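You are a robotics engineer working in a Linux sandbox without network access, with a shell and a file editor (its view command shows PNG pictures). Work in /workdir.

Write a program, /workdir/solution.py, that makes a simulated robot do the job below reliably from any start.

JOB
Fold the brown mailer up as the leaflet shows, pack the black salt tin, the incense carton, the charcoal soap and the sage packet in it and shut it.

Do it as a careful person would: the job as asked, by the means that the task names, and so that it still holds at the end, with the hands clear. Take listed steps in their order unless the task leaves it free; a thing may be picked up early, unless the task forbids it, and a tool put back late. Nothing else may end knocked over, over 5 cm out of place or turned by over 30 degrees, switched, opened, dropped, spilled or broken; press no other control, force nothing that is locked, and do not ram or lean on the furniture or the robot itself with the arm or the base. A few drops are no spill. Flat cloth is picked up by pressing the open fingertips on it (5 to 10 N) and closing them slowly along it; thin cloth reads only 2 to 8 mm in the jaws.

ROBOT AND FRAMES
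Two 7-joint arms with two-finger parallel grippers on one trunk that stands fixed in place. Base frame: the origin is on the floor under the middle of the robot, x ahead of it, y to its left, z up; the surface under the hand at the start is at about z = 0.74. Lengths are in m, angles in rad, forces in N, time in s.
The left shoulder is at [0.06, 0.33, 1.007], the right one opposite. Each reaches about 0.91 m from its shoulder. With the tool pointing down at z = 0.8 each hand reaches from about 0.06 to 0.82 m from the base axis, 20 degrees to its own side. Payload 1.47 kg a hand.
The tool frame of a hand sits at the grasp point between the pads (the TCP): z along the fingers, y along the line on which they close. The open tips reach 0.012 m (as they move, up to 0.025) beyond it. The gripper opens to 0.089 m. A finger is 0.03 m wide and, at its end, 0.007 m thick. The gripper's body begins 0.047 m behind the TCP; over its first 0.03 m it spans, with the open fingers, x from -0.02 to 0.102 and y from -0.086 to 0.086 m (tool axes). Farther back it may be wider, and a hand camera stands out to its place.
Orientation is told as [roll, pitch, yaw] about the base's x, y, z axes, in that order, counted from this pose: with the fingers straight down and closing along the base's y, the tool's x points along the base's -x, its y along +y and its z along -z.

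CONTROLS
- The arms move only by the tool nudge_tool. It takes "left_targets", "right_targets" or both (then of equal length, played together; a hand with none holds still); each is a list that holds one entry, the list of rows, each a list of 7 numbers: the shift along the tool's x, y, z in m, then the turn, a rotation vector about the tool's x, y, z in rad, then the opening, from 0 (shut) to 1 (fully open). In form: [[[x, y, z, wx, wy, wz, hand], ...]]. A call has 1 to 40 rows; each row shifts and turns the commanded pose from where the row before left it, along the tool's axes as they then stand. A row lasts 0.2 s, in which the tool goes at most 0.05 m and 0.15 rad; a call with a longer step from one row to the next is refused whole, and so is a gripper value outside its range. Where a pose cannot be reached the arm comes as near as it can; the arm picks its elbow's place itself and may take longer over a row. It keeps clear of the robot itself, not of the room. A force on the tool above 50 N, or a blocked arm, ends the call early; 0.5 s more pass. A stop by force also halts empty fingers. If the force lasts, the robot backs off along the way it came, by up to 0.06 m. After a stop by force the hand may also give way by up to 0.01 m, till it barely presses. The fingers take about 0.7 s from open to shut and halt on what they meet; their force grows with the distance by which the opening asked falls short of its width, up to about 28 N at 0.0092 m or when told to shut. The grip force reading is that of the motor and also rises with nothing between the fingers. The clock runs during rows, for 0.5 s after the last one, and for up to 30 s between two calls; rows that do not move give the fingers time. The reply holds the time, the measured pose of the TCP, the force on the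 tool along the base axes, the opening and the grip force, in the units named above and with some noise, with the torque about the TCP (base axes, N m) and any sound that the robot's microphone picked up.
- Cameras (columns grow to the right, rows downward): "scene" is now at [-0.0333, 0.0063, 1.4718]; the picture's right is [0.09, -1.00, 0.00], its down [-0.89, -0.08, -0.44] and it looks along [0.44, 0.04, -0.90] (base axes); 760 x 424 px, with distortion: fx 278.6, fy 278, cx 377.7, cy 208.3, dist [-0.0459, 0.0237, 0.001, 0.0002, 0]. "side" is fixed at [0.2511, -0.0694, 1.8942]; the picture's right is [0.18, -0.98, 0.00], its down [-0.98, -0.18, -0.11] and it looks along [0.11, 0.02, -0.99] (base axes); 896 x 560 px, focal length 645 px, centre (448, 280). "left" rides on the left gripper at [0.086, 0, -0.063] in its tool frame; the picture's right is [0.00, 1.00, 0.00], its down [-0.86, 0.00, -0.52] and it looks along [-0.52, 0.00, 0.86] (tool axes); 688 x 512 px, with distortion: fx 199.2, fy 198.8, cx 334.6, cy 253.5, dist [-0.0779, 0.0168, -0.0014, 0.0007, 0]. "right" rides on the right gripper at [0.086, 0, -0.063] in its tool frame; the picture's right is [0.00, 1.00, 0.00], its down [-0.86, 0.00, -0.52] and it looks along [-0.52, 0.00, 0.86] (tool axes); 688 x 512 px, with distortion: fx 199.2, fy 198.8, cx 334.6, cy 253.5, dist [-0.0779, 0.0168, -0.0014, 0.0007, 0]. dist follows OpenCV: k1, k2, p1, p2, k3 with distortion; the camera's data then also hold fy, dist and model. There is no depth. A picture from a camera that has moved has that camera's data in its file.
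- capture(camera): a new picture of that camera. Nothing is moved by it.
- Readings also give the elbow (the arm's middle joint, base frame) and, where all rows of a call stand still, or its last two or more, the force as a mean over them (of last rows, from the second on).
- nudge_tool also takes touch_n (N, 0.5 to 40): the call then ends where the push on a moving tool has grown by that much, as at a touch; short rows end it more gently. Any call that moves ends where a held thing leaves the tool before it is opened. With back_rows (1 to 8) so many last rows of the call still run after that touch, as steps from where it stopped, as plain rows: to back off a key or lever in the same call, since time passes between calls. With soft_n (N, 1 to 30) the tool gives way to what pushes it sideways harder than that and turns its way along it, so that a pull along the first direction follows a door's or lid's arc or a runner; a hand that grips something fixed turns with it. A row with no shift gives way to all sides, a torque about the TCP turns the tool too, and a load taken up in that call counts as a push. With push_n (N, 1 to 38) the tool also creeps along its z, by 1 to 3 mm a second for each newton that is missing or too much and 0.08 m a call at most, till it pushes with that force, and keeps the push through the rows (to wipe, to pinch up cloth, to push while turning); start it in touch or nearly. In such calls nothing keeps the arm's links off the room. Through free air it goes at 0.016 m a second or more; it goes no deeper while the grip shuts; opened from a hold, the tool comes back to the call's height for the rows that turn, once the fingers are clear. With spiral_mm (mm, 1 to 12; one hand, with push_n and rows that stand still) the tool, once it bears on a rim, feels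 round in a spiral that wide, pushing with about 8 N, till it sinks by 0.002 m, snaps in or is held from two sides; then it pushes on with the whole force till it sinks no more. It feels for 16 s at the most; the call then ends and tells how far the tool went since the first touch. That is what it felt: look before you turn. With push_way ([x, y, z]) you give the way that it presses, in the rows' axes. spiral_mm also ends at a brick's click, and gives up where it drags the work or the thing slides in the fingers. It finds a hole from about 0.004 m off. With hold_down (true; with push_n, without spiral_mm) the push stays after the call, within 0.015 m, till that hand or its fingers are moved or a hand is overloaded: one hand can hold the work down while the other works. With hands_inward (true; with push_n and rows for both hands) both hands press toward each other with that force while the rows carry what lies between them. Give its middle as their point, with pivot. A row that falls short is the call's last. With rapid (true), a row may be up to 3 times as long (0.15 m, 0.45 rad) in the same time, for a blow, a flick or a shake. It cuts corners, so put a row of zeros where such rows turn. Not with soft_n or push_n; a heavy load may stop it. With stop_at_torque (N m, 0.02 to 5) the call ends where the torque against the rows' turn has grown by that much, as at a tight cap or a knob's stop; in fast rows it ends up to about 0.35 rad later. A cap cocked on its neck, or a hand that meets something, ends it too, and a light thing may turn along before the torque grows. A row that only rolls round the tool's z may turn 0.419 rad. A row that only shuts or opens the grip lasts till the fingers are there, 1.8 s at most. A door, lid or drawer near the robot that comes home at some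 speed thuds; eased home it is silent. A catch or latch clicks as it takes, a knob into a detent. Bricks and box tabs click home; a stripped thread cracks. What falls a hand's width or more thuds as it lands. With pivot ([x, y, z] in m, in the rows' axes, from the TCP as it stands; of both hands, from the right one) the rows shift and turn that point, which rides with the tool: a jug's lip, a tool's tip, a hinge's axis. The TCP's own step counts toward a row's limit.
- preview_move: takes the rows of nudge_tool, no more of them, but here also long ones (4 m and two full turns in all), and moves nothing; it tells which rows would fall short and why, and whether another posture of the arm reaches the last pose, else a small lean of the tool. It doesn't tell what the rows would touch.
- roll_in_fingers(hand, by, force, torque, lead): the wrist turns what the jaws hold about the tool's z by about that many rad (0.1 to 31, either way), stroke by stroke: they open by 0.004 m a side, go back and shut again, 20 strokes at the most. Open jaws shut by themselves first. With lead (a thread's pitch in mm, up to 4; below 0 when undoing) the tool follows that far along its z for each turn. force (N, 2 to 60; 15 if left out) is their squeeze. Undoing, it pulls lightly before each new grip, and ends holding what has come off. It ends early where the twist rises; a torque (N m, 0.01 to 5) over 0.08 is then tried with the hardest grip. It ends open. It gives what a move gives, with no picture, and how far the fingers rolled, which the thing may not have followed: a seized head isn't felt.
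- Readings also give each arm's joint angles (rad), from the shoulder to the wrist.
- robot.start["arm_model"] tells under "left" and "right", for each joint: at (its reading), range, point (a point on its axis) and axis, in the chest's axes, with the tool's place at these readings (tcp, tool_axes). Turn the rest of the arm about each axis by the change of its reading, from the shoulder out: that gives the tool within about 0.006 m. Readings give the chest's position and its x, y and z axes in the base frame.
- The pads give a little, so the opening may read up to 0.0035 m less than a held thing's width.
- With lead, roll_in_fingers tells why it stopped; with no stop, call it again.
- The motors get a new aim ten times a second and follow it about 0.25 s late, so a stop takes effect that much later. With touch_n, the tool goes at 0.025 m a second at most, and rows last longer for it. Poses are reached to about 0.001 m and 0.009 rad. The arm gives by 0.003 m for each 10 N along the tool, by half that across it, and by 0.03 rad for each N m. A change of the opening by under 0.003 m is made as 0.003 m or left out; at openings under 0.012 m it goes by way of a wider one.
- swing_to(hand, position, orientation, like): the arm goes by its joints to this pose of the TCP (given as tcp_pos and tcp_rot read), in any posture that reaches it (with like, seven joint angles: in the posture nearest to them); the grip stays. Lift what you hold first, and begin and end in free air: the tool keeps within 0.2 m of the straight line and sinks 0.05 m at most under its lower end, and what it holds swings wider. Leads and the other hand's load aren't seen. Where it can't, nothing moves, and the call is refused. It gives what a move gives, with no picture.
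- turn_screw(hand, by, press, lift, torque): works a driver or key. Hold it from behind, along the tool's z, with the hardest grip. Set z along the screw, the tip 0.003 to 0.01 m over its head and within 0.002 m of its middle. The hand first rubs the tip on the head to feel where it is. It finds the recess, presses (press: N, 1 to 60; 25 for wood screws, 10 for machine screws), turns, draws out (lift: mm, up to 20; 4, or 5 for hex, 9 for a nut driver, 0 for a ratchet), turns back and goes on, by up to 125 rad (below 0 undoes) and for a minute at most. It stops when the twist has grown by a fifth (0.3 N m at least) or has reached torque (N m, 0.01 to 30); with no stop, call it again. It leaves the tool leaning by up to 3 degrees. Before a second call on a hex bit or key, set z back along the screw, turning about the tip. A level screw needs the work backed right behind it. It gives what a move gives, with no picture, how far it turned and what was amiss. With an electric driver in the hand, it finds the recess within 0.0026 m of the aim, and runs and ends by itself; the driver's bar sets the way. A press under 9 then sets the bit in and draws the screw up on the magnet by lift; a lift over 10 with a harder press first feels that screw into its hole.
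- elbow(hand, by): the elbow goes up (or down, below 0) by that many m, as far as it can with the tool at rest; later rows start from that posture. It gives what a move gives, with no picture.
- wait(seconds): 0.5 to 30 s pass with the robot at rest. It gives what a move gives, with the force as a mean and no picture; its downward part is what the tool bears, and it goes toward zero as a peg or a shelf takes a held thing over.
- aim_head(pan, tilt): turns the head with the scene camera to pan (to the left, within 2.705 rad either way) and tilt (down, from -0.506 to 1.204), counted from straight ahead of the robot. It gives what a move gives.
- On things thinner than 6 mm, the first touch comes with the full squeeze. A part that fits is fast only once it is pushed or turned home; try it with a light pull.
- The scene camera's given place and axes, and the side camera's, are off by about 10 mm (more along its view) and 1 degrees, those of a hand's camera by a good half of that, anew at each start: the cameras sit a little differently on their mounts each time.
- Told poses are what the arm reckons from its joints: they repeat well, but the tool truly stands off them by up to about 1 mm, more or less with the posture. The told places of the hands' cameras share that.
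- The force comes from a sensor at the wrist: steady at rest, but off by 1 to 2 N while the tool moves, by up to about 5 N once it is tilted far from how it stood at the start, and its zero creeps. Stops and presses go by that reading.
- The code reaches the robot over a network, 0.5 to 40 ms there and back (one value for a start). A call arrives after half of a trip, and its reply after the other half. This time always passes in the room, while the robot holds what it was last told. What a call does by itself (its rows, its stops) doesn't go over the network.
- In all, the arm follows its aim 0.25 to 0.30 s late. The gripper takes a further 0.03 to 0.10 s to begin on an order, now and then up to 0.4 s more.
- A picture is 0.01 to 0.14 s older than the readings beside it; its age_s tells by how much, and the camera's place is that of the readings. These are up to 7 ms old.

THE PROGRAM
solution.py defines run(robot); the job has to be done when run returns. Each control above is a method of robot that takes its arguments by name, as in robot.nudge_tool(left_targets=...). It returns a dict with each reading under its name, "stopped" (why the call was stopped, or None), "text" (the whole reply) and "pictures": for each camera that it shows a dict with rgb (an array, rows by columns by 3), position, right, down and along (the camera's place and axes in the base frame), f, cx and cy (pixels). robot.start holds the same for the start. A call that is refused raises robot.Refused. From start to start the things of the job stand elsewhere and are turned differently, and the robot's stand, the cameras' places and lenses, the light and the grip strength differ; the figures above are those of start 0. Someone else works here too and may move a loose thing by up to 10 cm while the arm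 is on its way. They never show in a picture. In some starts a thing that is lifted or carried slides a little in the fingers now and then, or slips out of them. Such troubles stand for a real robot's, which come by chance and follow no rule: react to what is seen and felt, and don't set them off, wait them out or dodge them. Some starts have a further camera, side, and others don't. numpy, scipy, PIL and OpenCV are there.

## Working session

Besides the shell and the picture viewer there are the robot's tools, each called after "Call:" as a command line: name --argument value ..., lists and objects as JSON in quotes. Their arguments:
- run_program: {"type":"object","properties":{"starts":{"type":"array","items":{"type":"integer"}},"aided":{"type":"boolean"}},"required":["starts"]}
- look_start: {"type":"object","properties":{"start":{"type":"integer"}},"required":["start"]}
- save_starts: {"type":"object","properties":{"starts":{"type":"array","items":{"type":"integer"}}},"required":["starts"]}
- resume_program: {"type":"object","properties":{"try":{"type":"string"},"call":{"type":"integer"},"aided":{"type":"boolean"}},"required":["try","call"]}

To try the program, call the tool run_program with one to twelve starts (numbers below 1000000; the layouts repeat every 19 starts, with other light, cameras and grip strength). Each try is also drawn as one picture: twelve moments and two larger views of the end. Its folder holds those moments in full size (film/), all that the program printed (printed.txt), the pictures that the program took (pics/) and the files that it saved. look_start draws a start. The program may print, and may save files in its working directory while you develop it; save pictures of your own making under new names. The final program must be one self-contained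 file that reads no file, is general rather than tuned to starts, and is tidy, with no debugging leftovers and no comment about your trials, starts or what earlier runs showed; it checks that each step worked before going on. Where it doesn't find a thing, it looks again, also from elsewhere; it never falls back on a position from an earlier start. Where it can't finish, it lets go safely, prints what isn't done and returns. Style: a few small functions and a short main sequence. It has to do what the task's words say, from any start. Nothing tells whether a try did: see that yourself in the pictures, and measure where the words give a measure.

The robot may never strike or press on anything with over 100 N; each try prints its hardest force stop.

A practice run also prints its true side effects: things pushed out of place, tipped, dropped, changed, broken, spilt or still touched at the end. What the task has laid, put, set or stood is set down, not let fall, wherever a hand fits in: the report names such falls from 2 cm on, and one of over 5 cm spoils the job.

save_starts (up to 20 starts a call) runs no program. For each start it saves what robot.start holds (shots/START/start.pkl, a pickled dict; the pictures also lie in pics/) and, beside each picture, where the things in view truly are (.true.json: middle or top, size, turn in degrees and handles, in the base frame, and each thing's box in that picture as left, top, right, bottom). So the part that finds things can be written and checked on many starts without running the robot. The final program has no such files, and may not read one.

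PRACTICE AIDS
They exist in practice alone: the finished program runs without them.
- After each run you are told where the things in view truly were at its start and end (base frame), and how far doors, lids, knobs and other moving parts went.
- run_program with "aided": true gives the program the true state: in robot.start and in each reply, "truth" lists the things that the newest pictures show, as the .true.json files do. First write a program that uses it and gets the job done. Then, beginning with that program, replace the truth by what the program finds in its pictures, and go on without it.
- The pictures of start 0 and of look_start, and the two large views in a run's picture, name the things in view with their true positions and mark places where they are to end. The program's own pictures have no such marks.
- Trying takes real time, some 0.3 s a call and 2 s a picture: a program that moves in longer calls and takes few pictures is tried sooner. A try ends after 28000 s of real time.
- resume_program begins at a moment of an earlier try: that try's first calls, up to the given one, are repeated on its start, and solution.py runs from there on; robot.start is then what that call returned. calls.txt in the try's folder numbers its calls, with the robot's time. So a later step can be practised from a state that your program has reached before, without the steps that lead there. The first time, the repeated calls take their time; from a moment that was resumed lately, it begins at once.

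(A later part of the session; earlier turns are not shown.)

```bash
cd /workdir/dev; cat fold.py pack.py shut.py
```

```text
OUT = {'left': -90, 'right': 90}    # yaw at which a hand closes along u with its camera outward
OTHER = {'left': 'right', 'right': 'left'}


def rise(b, hand, to):
    """Straight up till the TCP is at this height."""
    for _ in range(3):
        lack = to - b.pose(hand)[0][2]
        if lack > .005:
            b.move(hand, [b.here(hand, (0, 0, lack))])
            b.aim[hand] = b.pose(hand)


def home(b, hand, M, yaw=None, over=.12):
    """Take a hand up and out to its own side, and set its posture afresh."""
    rise(b, hand, M.origin[2] + over)
    p, R, gap = M.pose((-.03, SIDE[hand] * .26, .2), OUT[hand] if yaw is None else yaw, (0, 0), b.gap[hand])
    if abs(b.now[hand + '_joint angles'][6]) > 2:
        rise(b, hand, p[2])
    else:
        b.move(hand, [(p, b.aim[hand][1], gap)])
    b.swing(hand, (p, R, gap))


def hold(b, hand, M, u, v, lean=(0, 0), gap=0., force=35, over=.05, yaw=None):
    at = lambda z: M.pose((u, v, z), OUT[hand] if yaw is None else yaw, lean, gap)
    b.move(hand, [at(over)])
    b.settle(hand, at(.025))
    b.move(hand, [at(.012)])
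    b.hold_down(hand, force)


def pry_once(b, hand, c, length, top, push, gap=.04):
    """Press a pad on the edge of a flat flap and lift it by friction; True if it held."""
    lean = np.degrees(.0042 / gap)
    b.move(hand, [c.place(length + .01, .04, lean, gap)])
    b.settle(hand, c.place(length + .01, .008, lean, gap))
    b.touch(hand, (0, 0, -.02))
    z = c.tip(b.pose(hand), gap)[1]
    out, r, dz = c.frame.R @ np.r_[c.out, 0], length, 0
    for _ in range(8):
        b.move(hand, [c.place(r, z + dz, lean, gap)] * 3, step=.004)
        F, h = b.force(hand), c.tip(b.pose(hand), gap)[1] - z
        print('load', F, np.array(c.tip(b.pose(hand), gap)))
        if abs(push - F @ out) < .15 * push and h < .0004:
            break
        r -= np.clip(push - F @ out, -5, 5) * .0007
        dz -= h if h > .0002 else -.0003 * max(0, F[2] - 1)
    for t in np.linspace(0, top, int(top / 6) + 1)[1:]:
        b.move(hand, [c.arc(r, t, lean, gap, z + dz)] * 3, step=.004)
        along = out * np.cos(np.radians(t)) + vec(0, 0, np.sin(np.radians(t)))
        N = b.force(hand) @ along
        ang(b, (hand,), 't %.1f N %.1f F %s' % (t, N, b.force(hand)))
        if N < .25 * push:
            break
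        r -= np.clip(push - N, -2, 2) * .0007
    b.move(hand, [c.arc(r + .002, t * .6, lean, gap, z + dz), c.arc(length + .012, t / 3, lean, gap, z)], step=.005)
    ang(b, (hand,), 'free')
    return N >= .25 * push


def pry(b, hand, c, length, top, push):
    for _ in range(4):
        if pry_once(b, hand, c, length, top, push):
            return
    raise RuntimeError('pry')


def sweep(c, table, first, last, gap=FULL, z=.001):
    """Poses along a table of (angle, radius, lean) about a crease."""
    a, r, lean = np.array(table).T
    return [c.arc(np.interp(t, a, r), t, np.interp(t, a, lean), gap, z) for t in np.linspace(first, last, int(abs(last - first) / 5) + 1)]


def front_wall(b, M):
    hold(b, 'right', M, .018, -.045, (20, 0)); st(b, 'right'); M = true_frame(b)
    pry(b, 'left', Crease(M, (-.0563, -.03), (-1, 0), -90), .0632, 40, 11.5); st(b, 'left')
    M = true_frame(b)
    c = Crease(M, (-.0563, .068), (-1, 0), -90)
    b.move('left', [c.place(.08, .02, 12)]); b.settle('left', c.place(.075, .004, 12))
    table = [(0, .057, 12), (20, .054, 12), (45, .048, 12), (70, .045, 12), (160, .045, 12)]
    b.move('left', sweep(c, table, 0, 0, z=.003), step=.005)
    b.move('left', sweep(c, table, 0, 146, z=.003) + sweep(c, table, 146, 146, z=.003) * 15, step=.01); st(b, 'left'); ang(b, ('right', 'left'), 'top')
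    b.move('left', sweep(c, table, 146, 65, z=.003), step=.01); ang(b, ('right', 'left'), 'free')
    home(b, 'left', M)


def back_wall(b, M):
    rise(b, 'right', .79)
    hold(b, 'right', M, .15, -.005, (-15, 0)); st(b, 'right'); M = true_frame(b)
    b.move('left', [M.pose((.27, .13, .08), -90, (0, 0), .04)])
    pry(b, 'left', Crease(M, (.229, .025), (1, 0), -90), .056, 32, 11.5); st(b, 'left')
    rise(b, 'right', .79)
    b.move('right', [M.pose((.09, -.02, .04), 90, (0, 0), .05), M.pose((.02, -.12, .04), 90, (0, -8), .05)])
    hold(b, 'right', M, 0, -.19, (0, -8), .05, over=.04); M = true_frame(b)
    c = Crease(M, (.0563, 0), (1, 0), -90)
    b.move('left', [c.place(.24, .03, 6)]); b.settle('left', c.place(.24, .002, 6))
    table = [(0, .224, 6), (10, .222, 8), (30, .218, 15), (50, .213, 15), (80, .201, 12), (110, .199, 5), (180, .199, 5)]
    b.move('left', sweep(c, table, 0, 0), step=.005)
    b.move('left', sweep(c, table, 0, 149) + sweep(c, table, 149, 149) * 25, step=.02); ang(b, ('right', 'left', 'side'), 'top')
    b.move('left', sweep(c, table, 149, 72), step=.02); ang(b, ('right', 'left', 'side'), 'free')
    home(b, 'left', M, over=.28)


def back_ear(b, hand, M):
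    """Reach in from the side, under the lid's wing, and draw the ear round with the far finger."""
    s = SIDE[hand]
    way = [M.pose((u, s * v, z), OUT[hand], (back, s * out), .025, s) for u, v, z, back, out in (
        (.07, .2, .1, -12, 35), (.086, .175, .045, -12, 35), (.086, .135, .021, -12, 35), (.056, .135, .021, -12, 35), (.04, .13, .02, -12, 32),
        (.028, .118, .019, -10, 20), (.022, .102, .017, -10, 8), (.021, .088, .016, -10, 0), (.023, .077, .016, -10, -3), (.0305, .069, .016, -10, -3))]
    b.move(hand, way[:1])
    b.settle(hand, way[1])
    b.move(hand, way[2:] + way[-1:] * 12, step=.008); ang(b, ('left', 'right', 'side'), 'max')
    b.move(hand, way[-2:-6:-1], step=.008); ang(b, ('left', 'right', 'side'), 'free')
    b.move(hand, [M.pose((.02, s * .15, .03), OUT[hand], (-10, s * 20), .025, s), M.pose((0, s * .18, .1), OUT[hand], (-5, s * 10), .025, s)])
    home(b, hand, M)


def front_ear(b, hand, M):
    """Push the ear round with shut fingers, low down so that the wall isn't tipped over."""
    s = SIDE[hand]

    def at(deg, z=.011):
        r, a = np.interp(deg, (-40, 0), (.05, .04)), np.radians(deg)
        return M.pose((r * np.sin(a) - .063, s * (.0898 + r * np.cos(a)), z), s * 10,
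                      (np.interp(deg, (30, 70), (-8, 0)), s * np.interp(deg, (0, 45), (0, 12))))

    b.swing(hand, at(-40, .18))
    b.settle(hand, at(-40, .07))
    b.move(hand, [at(t) for t in [*range(-40, 121, 8), *[121] * 12]], step=.012); ang(b, ('left', 'right', 'side'), 'max')
    b.move(hand, [at(t) for t in range(115, 30, -8)], step=.012); ang(b, ('left', 'right', 'side'), 'free')
    home(b, hand, M)


def side_up(b, hand, M):
    s = SIDE[hand]
    b.swing(hand, M.pose((-.02, s * .26, .17), 180, (0, 0), .04))
    pry(b, hand, Crease(M, (-.012, s * .1564), (0, s), 180), .0693, 55, 6); st(b, hand)
    at = lambda d, z: M.pose((-.025, s * (.0932 + d), z), 180, (np.interp(d, (0, .1), (-8, 0)), s * 12))
    b.move(hand, [at(.16, .03)]); b.settle(hand, at(.142, .004))
    way = [at(d, z) for d, z in ((.128, .004), (.122, .013), (.114, .024), (.1, .04), (.08, .06), (.055, .08), (.03, .092), (.005, .098), (-.02, .097))]
    b.move(hand, way + way[-1:] * 10, step=.008); ang(b, (hand, OTHER[hand], 'side'), b.force(hand))
    b.move(hand, [at(d, z) for d, z in ((.005, .098), (.05, .085), (.12, .06), (.13, .16))], step=.01); ang(b, (hand, OTHER[hand], 'side'), 'free')


def hold_floor(b, hand, M):
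    s = SIDE[hand]
    home(b, hand, M, s * 40, over=.17)
    b.move(hand, [M.pose((-.01, s * .05, .17))])
    hold(b, hand, M, -.003, s * .03, over=.1, yaw=0)


def roll_in(b, hand, M):
    s = SIDE[hand]
    at = lambda d, z, gap, yaw=0: M.pose((-.008, s * (.0932 + d), z), s * yaw, (0, 0), gap, -s)
    b.swing(hand, at(.135, .18, .03, 40))
    b.settle(hand, at(.135, .06, .03, 40))
    b.move(hand, [at(.08, .082, .03, 30), at(.04, .102, .035, 15)], step=.01)
    way = [at(d, z, gap) for d, z, gap in ((.01, .112, .04), (-.015, .112, .04), (-.03, .104, .045), (-.038, .09, .045), (-.038, .076, .045), (-.036, .062, .044),
                                           (-.036, .05, .04), (-.036, .037, .039), (-.032, .022, .035), (-.027, .011, .03))]
    b.move(hand, way, step=.004); ang(b, ('left', 'right', 'side'), b.force(hand))
    print('calls', b.robot.n)
    lock(b, hand, M)


def lock(b, hand, M):
    s = SIDE[hand]
    at = lambda d, z, gap, yaw=0: M.pose((-.008, s * (.0932 + d), z), s * yaw, (0, 0), gap, -s)
    b.clicks = 0
    b.move(hand, [at(.0015 - g, .008 + .15 * g, g) for g in np.arange(.026, .008, -.001)]); ang(b, ('left', 'right', 'side'), '%s %s %s' % (b.force(hand), b.now[hand + '_opening'], b.now[hand + '_gripper_force']))
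    b.move(hand, [at(-.008, .009, .008)] * 4 + [at(-.0115, .009, .016), at(-.0185, .009, .03)] * 1 + [at(-.0185, .009, .03)] * 3); ang(b, ('left', 'right', 'side'), '%s %s %s' % (b.force(hand), b.now[hand + '_opening'], b.now[hand + '_gripper_force']))
    rise(b, hand, M.origin[2] + .11)
    b.settle(hand, at(-.004, .08, 0))
    b.hold_down(hand, 20); ang(b, ('left', 'right', 'side'), '%s %s %s' % (M.tip(b.pose(hand), 0), b.force(hand), b.clicks))


def hold_ears(b, hand, M, push=11):
    """Draw the front and back walls upright by the slanted ends of the ears on this side, and keep them so."""
    def at(deg, dz, v=.091):
        a = np.radians(deg)
        return M.pose((0, SIDE[hand] * v, .0665 * np.cos(a) + dz), OUT[hand], (-2, 0), 2 * (.0503 - .0665 * np.sin(a)))

    b.move(hand, [at(18, .1, .07), at(18, .03, .07), at(18, .02)])
    b.settle(hand, at(18, .014))
    b.touch(hand, (0, 0, -.025), 3)
    dz = b.pose(hand)[0][2] - at(18, 0)[0][2]; st(b, hand, dz)
    for t in (18, 18, 22, 26, 30, 34, 38, 41):
        dz -= np.clip(push - b.force(hand)[2], -5, 6) * .0004
        b.move(hand, [at(t, dz)] * 3); ang(b, ('left', 'right', 'side'), '%s %.4f %s %s' % (t, dz, b.force(hand), b.now[hand + '_opening']))
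    b.move(hand, [b.here(hand)] * 6, push_n=14, hold_down=True); ang(b, ('left', 'right', 'side'), '%s %s' % (b.force(hand), b.now[hand + '_opening']))


GOODS = {   # hand, width in the jaws, place in the box, how far in front of its middle it is held, lean of the hand
    'incense carton': ('left', .036, (.016, .031), .012, -8),
    'charcoal soap': ('right', .038, (.018, -.031), .012, -9),
    'sage packet': ('right', .072, (-.031, 0), 0, 0),
    'black salt tin': ('left', .049, (.016, 0), 0, -15)}
GRIP = .011     # height of the fingertips over a thing's foot


def pick(b, name, T):
    hand, width, _, ahead, lean = GOODS[name]
    s = SIDE[hand]
    T = Frame(T.origin, s * (30 + (s * T.yaw - 30) % 180))
    at = lambda z, gap: T.pose((-ahead, 0, z), 0, (lean, 0), gap)
    wide = min(width + .03, FULL)
    b.swing(hand, at(.2, wide))
    b.settle(hand, at(.05, wide))
    b.move(hand, [at(GRIP, wide)], step=.015)
    b.move(hand, [at(GRIP, width + .004)] + [at(GRIP, width - .003)] * 5); st(b, hand, b.now[hand + '_gripper_force'])
    b.move(hand, [at(.11, width - .003)], step=.02); st(b, hand, b.now[hand + '_gripper_force'])
    return T.yaw


def put(b, name, M, yaw):
    hand, width, (u, v), ahead, lean = GOODS[name]
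    s, gap = SIDE[hand], b.gap[hand]
    at = lambda z, gap=gap: M.pose((u - ahead, v, z), 0, (lean, 0), gap)
    b.move(hand, [M.pose((-.04, s * .24, .11), y, (0, 0), gap) for y in (yaw - M.yaw, (yaw + s * 30) / 2, s * 30)] + [M.pose((-.025, s * .08, .1), 0, (lean, 0), gap), at(.09)], step=.03)
    b.move(hand, [at(GRIP + .011)], step=.02)
    b.touch(hand, (0, 0, -.008), 2, step=.002); st(b, hand, M.tip(b.pose(hand), width))
    b.move(hand, [b.here(hand, gap=width + .005)] * 4)
    b.move(hand, [at(.035, width + .005), at(.09, width + .005)], step=.01)


def spread(b, hand, M):
    at = lambda z, gap: M.pose((.016, 0, z), 0, (-14, 0), gap)
    b.move(hand, [at(.05, 0)] * 4)
    b.move(hand, [at(.013, g) for g in (0, *np.arange(.004, .063, .004), .062, .062, .062, .055)] + [at(.09, .05)], step=.01)


def pack(b, name, M, T):
    hand = GOODS[name][0]
    put(b, name, M, pick(b, name, T))
    if name == 'charcoal soap':
        spread(b, hand, M)
    b.move(hand, [M.pose((-.03, 0, .11), 0, (-8, 0), b.gap[hand])])
    home(b, hand, M, SIDE[hand] * 40)


def wing_pose(M, s, deg, z=.122):
    a = np.radians(deg)
    give = np.interp(deg, (-30, 0, 30, 90, 150), (0, .008, .008, 0, -.007))
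    r = np.interp(deg, (0, 60), (.045, .042))
    return M.pose((.0563 - give - r * np.sin(a), s * (.082 + r * np.cos(a)), z), -s * 90, (np.interp(deg, (20, 130), (0, -18)), s * 45))


def fold_wing(b, hand, M, last=150):
    s = SIDE[hand]
    at = lambda deg, z=.122: wing_pose(M, s, deg, z)
    b.swing(hand, at(-40, .22))
    b.settle(hand, at(-40))
    for a, e in ((-40, 20), (20, 55), (55, 90), (90, 120), (120, 126), (126, 132), (132, last)):
        b.move(hand, [at(t) for t in np.linspace(a, e, 6)] + [at(e)] * (12 if e >= 120 else 0), step=.012, touch_n=14) and 1 / 0; ang(b, ('left', 'right', 'side'), '%s %s' % (e, b.force(hand)))
        if e >= 120:
            b.move(hand, [at(t) for t in np.linspace(e, 45, 10)], step=.012); ang(b, ('left', 'right', 'side'), 'free')
            if TH['brown mailer %s lid wing' % hand]['now'] > 85: break
            if e < last: b.move(hand, [at(t) for t in np.linspace(45, e, 10)], step=.012)
    b.move(hand, [at(45, .2)])
    home(b, hand, M)


def hold_wall(b, hand, M, force=35):
    at = lambda z: M.pose((-.02, SIDE[hand] * .09, z), SIDE[hand] * 5)
    b.move(hand, [at(.12)])
    b.settle(hand, at(.08))
    b.hold_down(hand, force)


def chain(lid, tuck, along=.056, out=.0015):
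    """(u, z) of a point on the tuck flap's outside, with the lid and the flap folded by these angles."""
    a, c = np.radians(lid), np.radians(lid + tuck)
    return vec(.0563 - .1095 * np.sin(a) - along * np.sin(c) + out * np.cos(c), .0647 + .1095 * np.cos(a) + along * np.cos(c) + out * np.sin(c))


def tuck_pose(M, lid, tuck, press=.002):
    lean = np.interp(lid + tuck, (100, 150), (0, -10))
    if lid + tuck <= 90:
        u, z = chain(lid, tuck) - (-.0017, press)
    else:
        u, z = chain(lid, tuck, .04, .0015 - press) + .0143 * vec(-np.cos(np.radians(lean)), np.sin(np.radians(lean)))
    return M.pose((u, 0, z), 0, (lean, 0), .03)


def back_stop(b, M):
    at = lambda u, v, z: M.pose((u, v, z), 175, (30, 22))
    b.swing('left', at(.09, .22, .15))
    b.move('left', [at(.095, .17, .05)])
    b.settle('left', at(.09, 0, .035))
    b.move('left', [at(.071, 0, .035)], step=.01)
```

```bash
cd /workdir/dev; for f in e13.py e18.py e19.py e20.py e21.py e22.py e24.py box.py vis.py simik.py mk.sh log.sh mont.py py; do echo "## $f"; cat $f; done; ls ../runs | tail -50 | tr '\n' ' '; nproc; free -g
```

```text
## e13.py
def run(robot):
    b = Hands(Loud(robot)); M = Frame((.398, .009, .74), 0)
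    for h in HANDS: b.swing(h, M.pose((-.03, SIDE[h] * .26, .2), OUT[h], (0, 0), FULL))
    M = true_frame(b)
    front_wall(b, M)
    back_wall(b, true_frame(b))
    print('calls', b.robot.n)
    M = true_frame(b)
    back_ear(b, 'left', M); front_ear(b, 'left', M)
    home(b, 'right', M)
    M = true_frame(b)
    hold(b, 'left', M, 0, .19, (0, 8), .05, over=.04); M = true_frame(b)
    back_ear(b, 'right', M); front_ear(b, 'right', M)
    home(b, 'left', M)
    print('calls', b.robot.n)
    M = true_frame(b)
    hold(b, 'right', M, -.003, -.06, over=.1); M = true_frame(b)
    print('calls', b.robot.n)
    side_up(b, 'left', M)
    print('calls', b.robot.n)
    roll_in(b, 'left', true_frame(b))
    print('calls', b.robot.n)
## e18.py
def run(robot):
    b = Hands(Loud(robot)); M = true_frame(b)
    back_ear(b, 'left', M); front_ear(b, 'left', M)
    home(b, 'right', M)
    M = true_frame(b)
    hold(b, 'left', M, 0, .19, (0, 8), .05, over=.04); M = true_frame(b)
    back_ear(b, 'right', M); front_ear(b, 'right', M)
    home(b, 'left', M)
    print('calls', b.robot.n)
    hold_floor(b, 'right', true_frame(b)); M = true_frame(b)
    side_up(b, 'left', M)
    home(b, 'right', M, over=.17)
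    hold_floor(b, 'left', true_frame(b)); M = true_frame(b)
    side_up(b, 'right', M)
    home(b, 'right', M); home(b, 'left', M, 40, over=.17)
    print('calls', b.robot.n)
    hold_ears(b, 'right', true_frame(b))
    print('calls', b.robot.n)
    roll_in(b, 'left', true_frame(b))
    assert b.clicks
    home(b, 'right', M, -40, over=.17); M = true_frame(b)
    print('calls', b.robot.n)
    roll_in(b, 'right', M)
    print('calls', b.robot.n)
## e19.py
def run(robot):
    b = Hands(Loud(robot)); M = true_frame(b)
    lock(b, 'left', M)
    assert b.clicks
    home(b, 'right', M, -40, over=.17); M = true_frame(b)
    print('calls', b.robot.n)
    roll_in(b, 'right', M)
    for h in HANDS: home(b, h, M, SIDE[h] * 40, over=.17)
    M = true_frame(b)
    print('calls', b.robot.n)
## e20.py
def run(robot):
    b = Hands(Loud(robot))
    for name in GOODS:
        M = true_frame(b); t = TH[name]
        pack(b, name, M, Frame((*t['centre'][:2], .74), t['yaw'] + (90 if name == 'sage packet' else 0)))
        M = true_frame(b)
        print({n[-4:]: (np.round(M.R.T @ (np.array(TH[n]['centre']) - M.origin), 3).tolist(), TH[n]['yaw'] - M.yaw) for n in GOODS})
    print('calls', b.robot.n)
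## e21.py
def run(robot):
    b = Hands(Loud(robot))
    for h in HANDS:
        hold_wall(b, OTHER[h], true_frame(b))
        fold_wing(b, h, true_frame(b), 138)
        home(b, OTHER[h], true_frame(b), -SIDE[h] * 40)
        print('calls', b.robot.n)
## e22.py
def run(robot):
    b = Hands(Loud(robot)); M = true_frame(b); h = 'right'
    back_stop(b, M); M = true_frame(b)
    b.swing(h, M.pose((-.03, -.2, .27), -20, (0, 0), .03))
    b.settle(h, tuck_pose(M, 1, 10, -.02))
    b.move(h, [tuck_pose(M, 1, 10, -.005)])
    b.touch(h, (0, 0, -.012), 4); print(M.tip(b.pose(h), .03), chain(1, 10))
    way = [(1, 10), (3, 75), (50, 80), (69, 82), (53, 86), (54, 104), (59, 106), (64, 110), (68, 109)]
    for p, q in zip(way, way[1:]):
        stop = b.move(h, [tuck_pose(M, *x) for x in np.linspace(p, q, 10)], step=.008, touch_n=25)
        ang(b, ('left', 'right', 'side'), '%d %s %s %s' % (b.robot.n, q, b.force(h), b.force('left')))
        if stop: return
    b.move(h, [b.here(h, M.R @ vec(-.01, 0, .002))], step=.003); ang(b, ('left', 'right', 'side'), 'free')
    print('calls', b.robot.n)
    if TH['brown mailer lid']['now'] > 58:
        b.move(h, [M.pose((-.085, 0, .14), 0, (-10, 0), .03), M.pose((-.03, 0, .14), 0, (0, 0), .03)]); ang(b, ('left', 'right', 'side'), 'free')
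        for z in (.1, .085, .075, .068, .064, .061):
            stop = b.move(h, [M.pose((-.035, 0, z), 0, (0, 0), .03)], touch_n=12); ang(b, ('left', 'right', 'side'), '%s %s' % (z, b.force(h)))
            if stop: break
        rise(b, h, .95); b.robot.wait(seconds=5); ang(b, ('left', 'right', 'side'), 'end')
## e24.py
def run(robot):
    b = Hands(Loud(robot)); B = Frame((0, 0, 0), 0)
    print(robot.start['pictures']['left'].keys())
    b.go(**{h: [b.here(h, (0, 0, 1.1 - b.pose(h)[0][2])), (vec(.38, SIDE[h] * .22, 1.12), b.aim[h][1], FULL)] for h in HANDS})
    for x, y, z, yaw in ((.36, .22, 1.13, 15), (.38, .25, 1.1, 90), (.36, .22, 1.03, 180), (.35, .18, .95, 270)):
        if yaw == 15:
            for h in HANDS: b.swing(h, B.pose((x, SIDE[h] * y, z), SIDE[h] * yaw, (0, 0), FULL))
        else:
            b.go(**{h: [B.pose((x, SIDE[h] * y, z), SIDE[h] * yaw, (0, 0), FULL)] for h in HANDS})
        for h in HANDS: shot(b, h, yaw); st(b, h)
    shot(b, 'scene')
## box.py
import numpy as np
# flat outlines (u, v), left half; name: (parent, hinge point, axis, polygon)
def mir(P): return [(u,-v) for u,v in P[::-1]]
def sym(P): return P+mir(P)
PANELS={
 'base':(None,None,None,sym([(-.0563,.0932),(.0563,.0932)])),
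 'fw':('base',(-.0563,0),(0,1),sym([(-.1195,.009),(-.1195,.0898),(-.0563,.0898)])+[]),
 'bw':('base',(.0563,0),(0,-1),sym([(.0563,.0898),(.1195,.0898)])),
 'l':('bw',(.1195,0),(0,-1),sym([(.1195,.082),(.229,.082)])),
 'tf':('l',(.229,0),(0,-1),sym([(.229,.077),(.272,.077),(.281,.073),(.285,.064)])),
}
for n,s in (('l',1),('r',-1)):
    f=(lambda P:P) if s>0 else mir
    PANELS[n+'ow']=('base',(0,s*.0932),(s,0),f([(-.058,.0932),(-.058,.1564),(.058,.1564),(.058,.0932)]))
    PANELS[n+'wt']=(n+'ow',(0,s*.1564),(s,0),f([(-.054,.1564),(-.054,.1631),(.054,.1631),(.054,.1564)]))
    PANELS[n+'iw']=(n+'wt',(0,s*.1631),(s,0),f([(-.054,.1631),(-.0505,.225),(.0505,.225),(.054,.1631)]))
    PANELS[n+'fe']=('fw',(0,s*.0898),(s,0),f([(-.116,.0898),(-.116,.122),(-.101,.1423),(-.06,.1423),(-.06,.0898)]))
    PANELS[n+'be']=('bw',(0,s*.0898),(s,0),f([(.06,.0898),(.06,.1423),(.101,.1423),(.116,.122),(.116,.0898)]))
    PANELS[n+'lw']=('l',(0,s*.082),(s,0),f([(.124,.082),(.126,.098),(.137,.116),(.155,.13),(.178,.137),(.205,.137),(.224,.092),(.224,.082)]))
from scipy.spatial.transform import Rotation as _R
def placed(ang):
    """name -> (R, t) mapping flat coords (u,v,z about the mid plane) to the mailer frame"""
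    T={}
    for n,(p,h,a,P) in PANELS.items():
        if p is None: T[n]=(np.eye(3),np.array([0,0,.0015])); continue
        Q=_R.from_rotvec(np.radians(ang.get(n,0))*np.array([*a,0.])).as_matrix(); h=np.array([*h,0.])
        R,t=T[p]; T[n]=(R@Q,t+R@(h-Q@h))
    return T
def _grid(x,y,z,step=.004):
    ax=[np.linspace(a,b,max(2,int(abs(b-a)/step)+1)) for a,b in (x,y,z)]
    G=np.stack(np.meshgrid(*ax,indexing='ij'),-1); m=np.zeros(G.shape[:3],bool); m[[0,-1]]=1; m[:,[0,-1]]=1; m[:,:,[0,-1]]=1
    return G[m]
def gripper(gap):
    e=np.sqrt(.055**2-(gap/2-.0089)**2)-.0299; g=gap/2; out={}
    for s,n in ((1,'+'),(-1,'-')):
        f=[_grid((-.0143,.0143),(g,g+.007),(e-.008,e),.002),_grid((-.015,.015),(g,g+.0125),(e-.038,e-.008),.003)]
        out['fing'+n]=np.vstack(f)*[1,s,1]
        k=[_grid((-.015,.015),(g,g+.022),(e-.05,e-.038)),_grid((-.015,.015),(g,g+.036),(e-.058,e-.05)),_grid((-.018,.018),(0.01,.05+gap*.42),(-.06,e-.058))]
        out['knuck'+n]=np.vstack(k)*[1,s,1]
    out['body']=np.vstack([_grid((-.02,.02),(-.05,.05),(-.077,-.047)),_grid((-.037,.037),(-.035,.035),(-.13,-.077)),_grid((-.025,.025),(-.05,.05),(-.13,-.077))])
    out['bbox']=_grid((-.058,-.037),(-.018,.018),(-.125,-.077))
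    out['cam']=np.vstack([_grid((.068,.105),(-.022,.022),(-.092,-.056)),_grid((.037,.08),(-.012,.012),(-.1,-.08))])
    a=np.linspace(0,6.28,50); out['wrist']=np.vstack([np.stack([.046*np.cos(a),.046*np.sin(a),np.full(50,z)],1) for z in np.arange(-.27,-.13,.006)])
    return out
def poly_dist(P,X):
    P=np.array(P); A=P; B=np.roll(P,-1,0); d=B-A
    t=np.clip(((X[:,None]-A)*d).sum(-1)/(d*d).sum(-1),0,1); D=np.linalg.norm(X[:,None]-A-t[...,None]*d,axis=-1).min(1)
    cr=((A[:,1]>X[:,None,1])!=(B[:,1]>X[:,None,1]))&(X[:,None,0]<A[:,0]+(X[:,None,1]-A[:,1])*d[:,0]/(d[:,1]+1e-12))
    return np.where(cr.sum(1)%2==1,0,D)
def cloud(pose):
    return {n:G@pose[1].T+pose[0] for n,G in gripper(pose[2]).items()}
def clear(pose,ang,limit=.012,skip=()):
    """pose in the mailer frame (table z=0); list of (mm, part, panel)"""
    T=placed(ang); res=[]
    for part,X in cloud(pose).items():
        if X[:,2].min()<limit: res.append((round(X[:,2].min()*1000),part,'table'))
        for n,(R,t) in T.items():
            if n in skip: continue
            L=(X-t)@R; m=np.abs(L[:,2])<limit+.002
            if not m.any(): continue
            d=np.hypot(poly_dist(PANELS[n][3],L[m,:2]),np.maximum(np.abs(L[m,2])-.0015,0)).min()
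            if d<limit: res.append((round(d*1000),part,n))
    return ' '.join('%s/%s=%d'%(p,n,d) for d,p,n in sorted(res))
def front_reach(pose,lean=.5):
    """for the leaflet: largest (u - lean*z) of the hand, by v band"""
    X=np.vstack(list(cloud(pose).values())); w=X[:,0]-lean*X[:,2]; v=np.abs(X[:,1])
    return [round(w[v>a].max()*1000) if (v>a).any() else None for a in (.14,.17,.2,.23,.26)]
## vis.py
import numpy as np, cv2, json
def load(path):
    c=json.load(open(path+'.json')); c['rgb']=cv2.imread(path+'.png')[:,:,::-1].copy(); return c
def project(c,P):
    P=np.asarray(P,float)-np.array(c['position'])
    x,y,z=P@np.array(c['right']),P@np.array(c['down']),P@np.array(c['along'])
    x,y=x/z,y/z
    k1,k2,p1,p2,k3=c.get('dist',[0]*5)
    r2=x*x+y*y; k=1+k1*r2+k2*r2**2+k3*r2**3
    xd=x*k+2*p1*x*y+p2*(r2+2*x*x); yd=y*k+p1*(r2+2*y*y)+2*p2*x*y
    return np.stack([c['f']*xd+c['cx'],c.get('fy',c['f'])*yd+c['cy']],-1)
def ortho(c,ctr,yaw,xr,yr,res,z=0.743):
    xs=np.arange(xr[1],xr[0],-res); ys=np.arange(yr[1],yr[0],-res)
    X,Y=np.meshgrid(xs,ys,indexing='ij'); a=np.radians(yaw)
    P=np.stack([ctr[0]+X*np.cos(a)-Y*np.sin(a),ctr[1]+X*np.sin(a)+Y*np.cos(a),np.full_like(X,z)],-1)
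    uv=project(c,P).astype(np.float32)
    return cv2.remap(c['rgb'],uv[...,0],uv[...,1],cv2.INTER_CUBIC)
## simik.py
import pickle,sys
exec(open('/workdir/dev/core.py').read()); exec(open('/workdir/dev/frame.py').read())
np.set_printoptions(suppress=True,precision=2,linewidth=200)
_s=pickle.load(open('/workdir/shots/0/start.pkl','rb'))
ARM={h:Arm(_s['arm_model'][h],np.array(_s['chest position'])) for h in HANDS}
def follow(h,q,way,step=.01):
    A=ARM[h]; out=[]; E=[]
    p,R=A.forward(q)[:2]
    for P,Q,g in way:
        sp=rotvec(R.T@Q); n=int(max(1,np.linalg.norm(P-p)/step,np.linalg.norm(sp)/.03))
        for t in np.arange(1,n+1)/n:
            for _ in range(2):
                a,B,J,pts=A.forward(q); e=np.r_[p+(P-p)*t-a,rotvec(R@turned(sp*t)@B.T)]
                q=q+J.T@np.linalg.solve(J@J.T+1e-5*np.eye(6),e)
            out.append(q); E.append(pts[3])
        p,R=P,Q
    return np.array(out),np.array(E)
## mk.sh
#!/bin/bash
cd /workdir/dev; cat "$@" > /workdir/solution.py; python3 -m py_compile /workdir/solution.py && echo ok
## log.sh
#!/bin/bash
/workdir/dev/last.sh $1 | grep -v -E '^(load|t )' | sed -E 's/M \[(.*), 0.74[12]\] (-[0-9]+).0 0/(\1 \2)/; s/ (rwt|row|riw|lwt|low|liw|llw|rlw)=-?[01](\.[0-9])?\b//g' | sed -E "s#  ?([lr][bf]e|[lr](ow|wt|iw)|bw|fw)=(8[6-9]|9[0-3])(\.[0-9])?##g" | cut -c1-200
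## mont.py
import sys, cv2, numpy as np, glob
# mont.py out cols scale file...
out, cols, sc = sys.argv[1], int(sys.argv[2]), float(sys.argv[3])
ims = []
for f in sys.argv[4:]:
    crop = None
    if '@' in f: f, c = f.split('@'); crop = list(map(int, c.split(',')))
    im = cv2.imread(f)
    if crop: im = im[crop[1]:crop[3], crop[0]:crop[2]]
    im = cv2.resize(im, None, fx=sc, fy=sc, interpolation=cv2.INTER_AREA if sc < 1 else cv2.INTER_CUBIC)
    cv2.putText(im, f.split('/')[-1][:-4], (4, 14), 0, .45, (0, 255, 255), 1); ims.append(im)
H, W = max(i.shape[0] for i in ims), max(i.shape[1] for i in ims)
ims = [np.pad(i, ((0, H - i.shape[0]), (0, W - i.shape[1]), (0, 0))) for i in ims]
ims += [np.zeros_like(ims[0])] * (-len(ims) % cols)
cv2.imwrite(out, np.vstack([np.hstack(ims[i:i + cols]) for i in range(0, len(ims), cols)]))
## py
#!/bin/bash
PYTHONPATH=$PYTHONPATH:/workdir/dev exec python3 "$@"
002_start0 003_start0 004_start0 005_start0 006_start0 007_start0 008_start0 009_start0 010_start0 011_start0 012_start0 013_start0 014_start17 015_start0 016_start0 017_start0 018_start0 019_start0 020_start0 021_start0 022_start0 023_start0 024_start0 025_start0 026_start0 027_start0 028_start0 029_start0 030_start9 031_start9 032_start9 033_start9 034_start9 035_start9 036_start9 037_start9 038_start9 039_start9 040_start9 041_start9 042_start9 043_start9 044_start9 045_start9 046_start9 047_start9 048_start9 2
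               total        used        free      shared  buff/cache   available
Mem:               3           0           3           0           0           3
Swap:              0           0           0
```

```bash
cd /workdir; cat tmp/lay.py; dev/py tmp/lay.py; ls shots/0 shots/0/pics; cat shots/0/pics/*left*.true.json | head -c 3000
```

```text
import json,glob,pickle,numpy as np
for s in range(19):
    T={}
    for f in glob.glob('/workdir/shots/%d/pics/*.true.json'%s):
        d=json.load(open(f))
        for t in (d if isinstance(d,list) else d['things']): T[t['name']]=t
    st=pickle.load(open('/workdir/shots/%d/start.pkl'%s,'rb'))
    f=lambda n:('(%.2f,%.2f,%d)'%(*T[n]['centre'][:2],T[n]['yaw']+(90 if n in('brown mailer','leaflet') else 0)) if n in T else '-')
    P=st['pictures']
    print(s,'M',f('brown mailer'),T['brown mailer']['foot_top_z'][0],'L',f('leaflet'),'tin',f('black salt tin'),'car',f('incense carton'),'soap',f('charcoal soap'),'sage',f('sage packet'),'side' in P, np.round(P['scene']['position'],2), np.round(st['left_tcp_pos'],2),np.round(st['right_tcp_pos'],2))
0 M (0.39,-0.00,0) 0.74 L (0.59,-0.39,13) tin (0.35,0.30,-117) car (0.32,0.43,-26) soap (0.36,-0.30,-95) sage (0.31,-0.40,138) True [-0.03  0.01  1.47] [0.43 0.18 1.04] [ 0.55 -0.23  0.98]
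1 M (0.42,-0.02,-8) 0.74 L (0.72,-0.42,-1) tin (0.57,0.16,100) car (0.73,0.15,42) soap (0.42,-0.45,25) sage (0.52,-0.35,99) True [-0.    0.27  1.52] [0.61 0.19 0.98] [ 0.46 -0.34  0.97]
2 M (0.32,-0.06,23) 0.74 L - tin (0.32,0.22,137) car (0.57,0.17,70) soap (0.26,-0.42,153) sage (0.45,-0.32,-24) True [-0.04 -0.03  1.47] [0.54 0.09 0.98] [ 0.38 -0.26  1.06]
3 M (0.38,-0.08,26) 0.74 L - tin (0.29,0.20,53) car (0.55,0.24,-92) soap (0.34,-0.41,-131) sage (0.42,-0.38,86) True [-0.03 -0.02  1.47] [0.46 0.04 1.01] [ 0.43 -0.29  1.04]
4 M (0.48,-0.07,-26) 0.74 L - tin (0.62,0.19,125) car (0.49,0.22,-90) soap (0.40,-0.41,147) sage (0.54,-0.43,103) True [-0.02 -0.02  1.48] [0.46 0.08 1.02] [ 0.38 -0.26  1.08]
5 M (0.35,0.07,-7) 0.74 L (0.65,-0.32,0) tin (0.40,0.37,-109) car (0.59,0.34,-32) soap (0.36,-0.28,-129) sage (0.40,-0.18,35) True [-0.03 -0.01  1.47] [0.37 0.28 1.08] [ 0.44 -0.14  1.01]
6 M (0.34,-0.03,-15) 0.74 L - tin (0.28,0.28,-49) car (0.46,0.37,-80) soap (0.42,-0.36,17) sage (0.27,-0.43,-99) True [-0.14 -0.57  1.64] [0.45 0.11 1.01] [ 0.43 -0.18  1.04]
7 M (0.43,0.04,-6) 0.74 L - tin (0.47,0.34,-120) car (0.35,0.28,-77) soap (0.36,-0.28,-122) sage (0.50,-0.31,112) True [ 0.19 -0.35  1.79] [0.4  0.23 1.03] [ 0.49 -0.19  0.98]
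8 M (0.32,-0.03,14) 0.74 L (0.58,-0.43,-2) tin (0.26,0.27,-99) car (0.52,0.20,-120) soap (0.30,-0.42,-147) sage (0.41,-0.46,-172) True [ 0.07 -0.09  1.78] [0.45 0.11 1.02] [ 0.57 -0.35  0.98]
9 M (0.40,0.01,-2) 0.74 L (0.62,-0.39,-1) tin (0.33,0.36,-58) car (0.26,0.19,6) soap (0.26,-0.26,136) sage (0.38,-0.39,146) True [ 0.06 -0.08  1.82] [0.44 0.13 1.02] [ 0.58 -0.29  0.97]
10 M (0.41,-0.19,117) 0.74 L - tin (0.41,0.34,-137) car (0.37,0.24,161) soap (0.54,-0.34,8) sage (0.40,-0.41,-97) True [0.16 0.23 1.83] [0.39 0.06 1.07] [ 0.39 -0.25  1.08]
11 M (0.46,-0.04,-21) 0.74 L - tin (0.40,0.20,138) car (0.66,0.18,-84) soap (0.39,-0.35,94) sage (0.52,-0.25,24) True [0.71 0.32 1.62] [0.45 0.1  1.02] [ 0.42 -0.2   1.08]
12 M (0.41,-0.05,-16) 0.74 L - tin (0.55,0.24,165) car (0.67,0.24,-171) soap (0.59,-0.43,151) sage (0.40,-0.33,74) True [0.02 0.24 1.68] [0.45 0.12 1.01] [ 0.51 -0.31  0.98]
13 M (0.39,0.10,-14) 0.74 L - tin (0.59,0.29,17) car (0.39,0.53,156) soap (0.52,-0.26,-79) sage (0.30,-0.19,1) True [ 0.01 -0.14  2.19] [0.55 0.34 1.04] [ 0.45 -0.1   1.02]
14 M (0.48,0.14,-78) 0.74 L - tin (0.26,0.18,31) car (0.42,0.32,-134) soap (0.29,-0.34,-160) sage (0.43,-0.43,169) True [-0.03  0.    1.48] [0.62 0.24 0.99] [ 0.44 -0.14  1.01]
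15 M (0.46,0.10,-24) 0.74 L - tin (0.34,0.31,-28) car (0.45,0.36,-81) soap (0.43,-0.24,153) sage (0.34,-0.30,46) True [-0.03  0.    1.48] [0.44 0.22 1.06] [ 0.45 -0.09  0.98]
16 M (0.58,0.19,-70) 0.74 L - tin (0.45,0.41,-171) car (0.37,0.51,110) soap (0.47,-0.15,-139) sage (0.41,0.00,-148) True [-0.02  0.02  1.48] [0.45 0.41 1.08] [ 0.46 -0.04  1.01]
17 M (0.41,0.06,2) 0.74 L - tin (0.42,0.46,-166) car (0.62,0.28,154) soap (0.38,-0.25,115) sage (0.48,-0.29,1) True [-0.02  0.    1.48] [0.41 0.22 1.05] [ 0.38 -0.1   1.07]
18 M (0.45,-0.02,99) 0.74 L - tin (0.32,0.41,-38) car (0.61,0.30,115) soap (0.50,-0.29,-106) sage (0.38,-0.42,-110) True [-0.02 -0.    1.48] [0.37 0.11 1.08] [ 0.44 -0.15  1.04]
shots/0:
pics
start.pkl

shots/0/pics:
000_left.json
000_left.png
000_left.true.json
000_right.json
000_right.png
000_right.true.json
000_scene.json
000_scene.png
000_scene.true.json
000_side.json
000_side.png
000_side.true.json
{"time_s": 0.0, "things": [{"name": "brown mailer", "centre": [0.389, -0.002, 0.741], "size": [0.186, 0.113, 0.003], "yaw": -90.0, "tilt": 0, "foot_top_z": [0.74, 0.743], "box": [160, 124, 285, 200]}, {"name": "black salt tin", "centre": [0.355, 0.302, 0.749], "size": [0.049, 0.049, 0.019], "yaw": -117.0, "tilt": 0, "foot_top_z": [0.74, 0.759], "box": [391, 126, 425, 161]}, {"name": "brown mailer inside", "top": [0.393, -0.002, 0.743], "size": [0.142, 0.086], "yaw": -90.0}, {"name": "incense carton", "centre": [0.323, 0.426, 0.749], "size": [0.066, 0.036, 0.019], "yaw": -26.0, "tilt": 0, "foot_top_z": [0.74, 0.759], "box": [460, 93, 518, 152]}, {"name": "charcoal soap", "centre": [0.357, -0.302, 0.749], "size": [0.06, 0.038, 0.019], "yaw": -95.0, "tilt": 0, "foot_top_z": [0.74, 0.759], "box": [2, 129, 77, 163]}, {"name": "sage packet", "centre": [0.313, -0.397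, 0.749], "size": [0.072, 0.03, 0.019], "yaw": 138.0, "tilt": 0, "foot_top_z": [0.74, 0.759], "box": [-69, 78, -34, 136]}, {"name": "leaflet", "centre": [0.595, -0.393, 0.873], "size": [0.42, 0.193, 0.265], "yaw": -77.0, "tilt": 0, "foot_top_z": [0.74, 1.005], "box": [-63, 201, 193, 408]}, {"name": "brown mailer right lid wing", "centre": [0.563, -0.107, 0.741], "handles": [[0.575, -0.13, 0.741]], "moves": "turns", "axis": [-1.0, 0.0, 0.0], "pivot": [0.561, -0.084, 0.741], "now": 0.0, "shut_open": [90.0, 0.0], "box": [187, 229, 217, 270]}, {"name": "brown mailer right back ear", "centre": [0.475, -0.117, 0.741], "handles": [[0.471, -0.136, 0.741]], "moves": "turns", "axis": [-1.0, 0.0, 0.0], "pivot": [0.477, -0.092, 0.741], "now": 0.0, "shut_open": [90.0, 0.0], "box": [163, 199, 199, 228]}, {"name": "brown mailer right inner wall", "centre": [0.389, -0.196, 0.741], "handles": [[0.389, -0.219, 0.741]], "moves": "turns", "axis": [-1.0, 0.0, 0.0], "pivot": [0.389, -0.165, 0.741], "now": 0.0, "shut_open": [90.0, 0.0], "box": [88, 132, 154, 199]}, {"name": "brown mailer right wall top", "centre": [0.389, -0.162, 0.741], "moves": "turns", "axis": [-1.0, 0.0, 0.0], "pivot": [0.389, -0.158, 0.741], "now": 0.0, "shut_open": [90.0, 0.0], "box": [121, 132, 157, 199]}, {"name": "brown mailer left inner wall", "centre": [0.389, 0.192, 0.741], "handles": [[0.389, 0.216, 0.741]], "moves": "turns", "axis": [1.0, 0.0, 0.0], "pivot": [0.389, 0.161, 0.741], "now": 0.0, "shut_open": [90.0, 0.0], "box": [319, 128, 359, 196]}, {"name": "brown mailer left wall top", "centre": [0.389, 0.158, 0.741], "moves": "turns", "axis": [1.0, 0.0, 0.0], "pivot": [0.389, 0.155, 0.741], "now": 0.0, "shut_open": [90.0, 0.0], "box": [314, 128, 321, 196]}, {"name": "brown mailer left outer wall", "centre": [0.389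, 0.123, 0.741], "moves": "turns", "axis": [1.0, 0.0, 0.0], "pivot": [0.389, 0.092, 0.741], "now": -0.0, "shut_open": [90.0, 0.0], "box": [273, 124, 318, 198]}, {"name": "brown mailer right outer wall", "centre": [0.389, -0.127, 0.741], "moves": "turns", "axis": [-1.0, 0.0, 0.0], "pivot": [0.389, -0.095, 0.741], "now": -0.0
```

View /workdir/start0/pics/000_side.png

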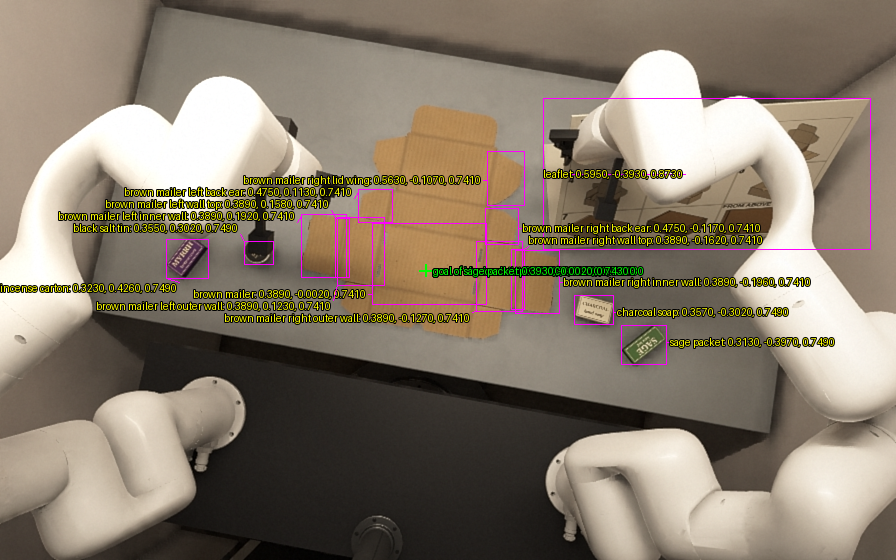

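```bash
cd /workdir; dev/py dev/mont.py tmp/m.png 3 0.7 shots/{1,10,14}/pics/000_left.png shots/{1,10,14}/pics/000_right.png; ls tmp | head -80 | tr '\n' ' '
```

```text
a.jpg a.png c1.py c2.py c3.py c4.py ik.py l.png lay.py m.png prof.py side0.jpg side1.jpg t1.py 
```

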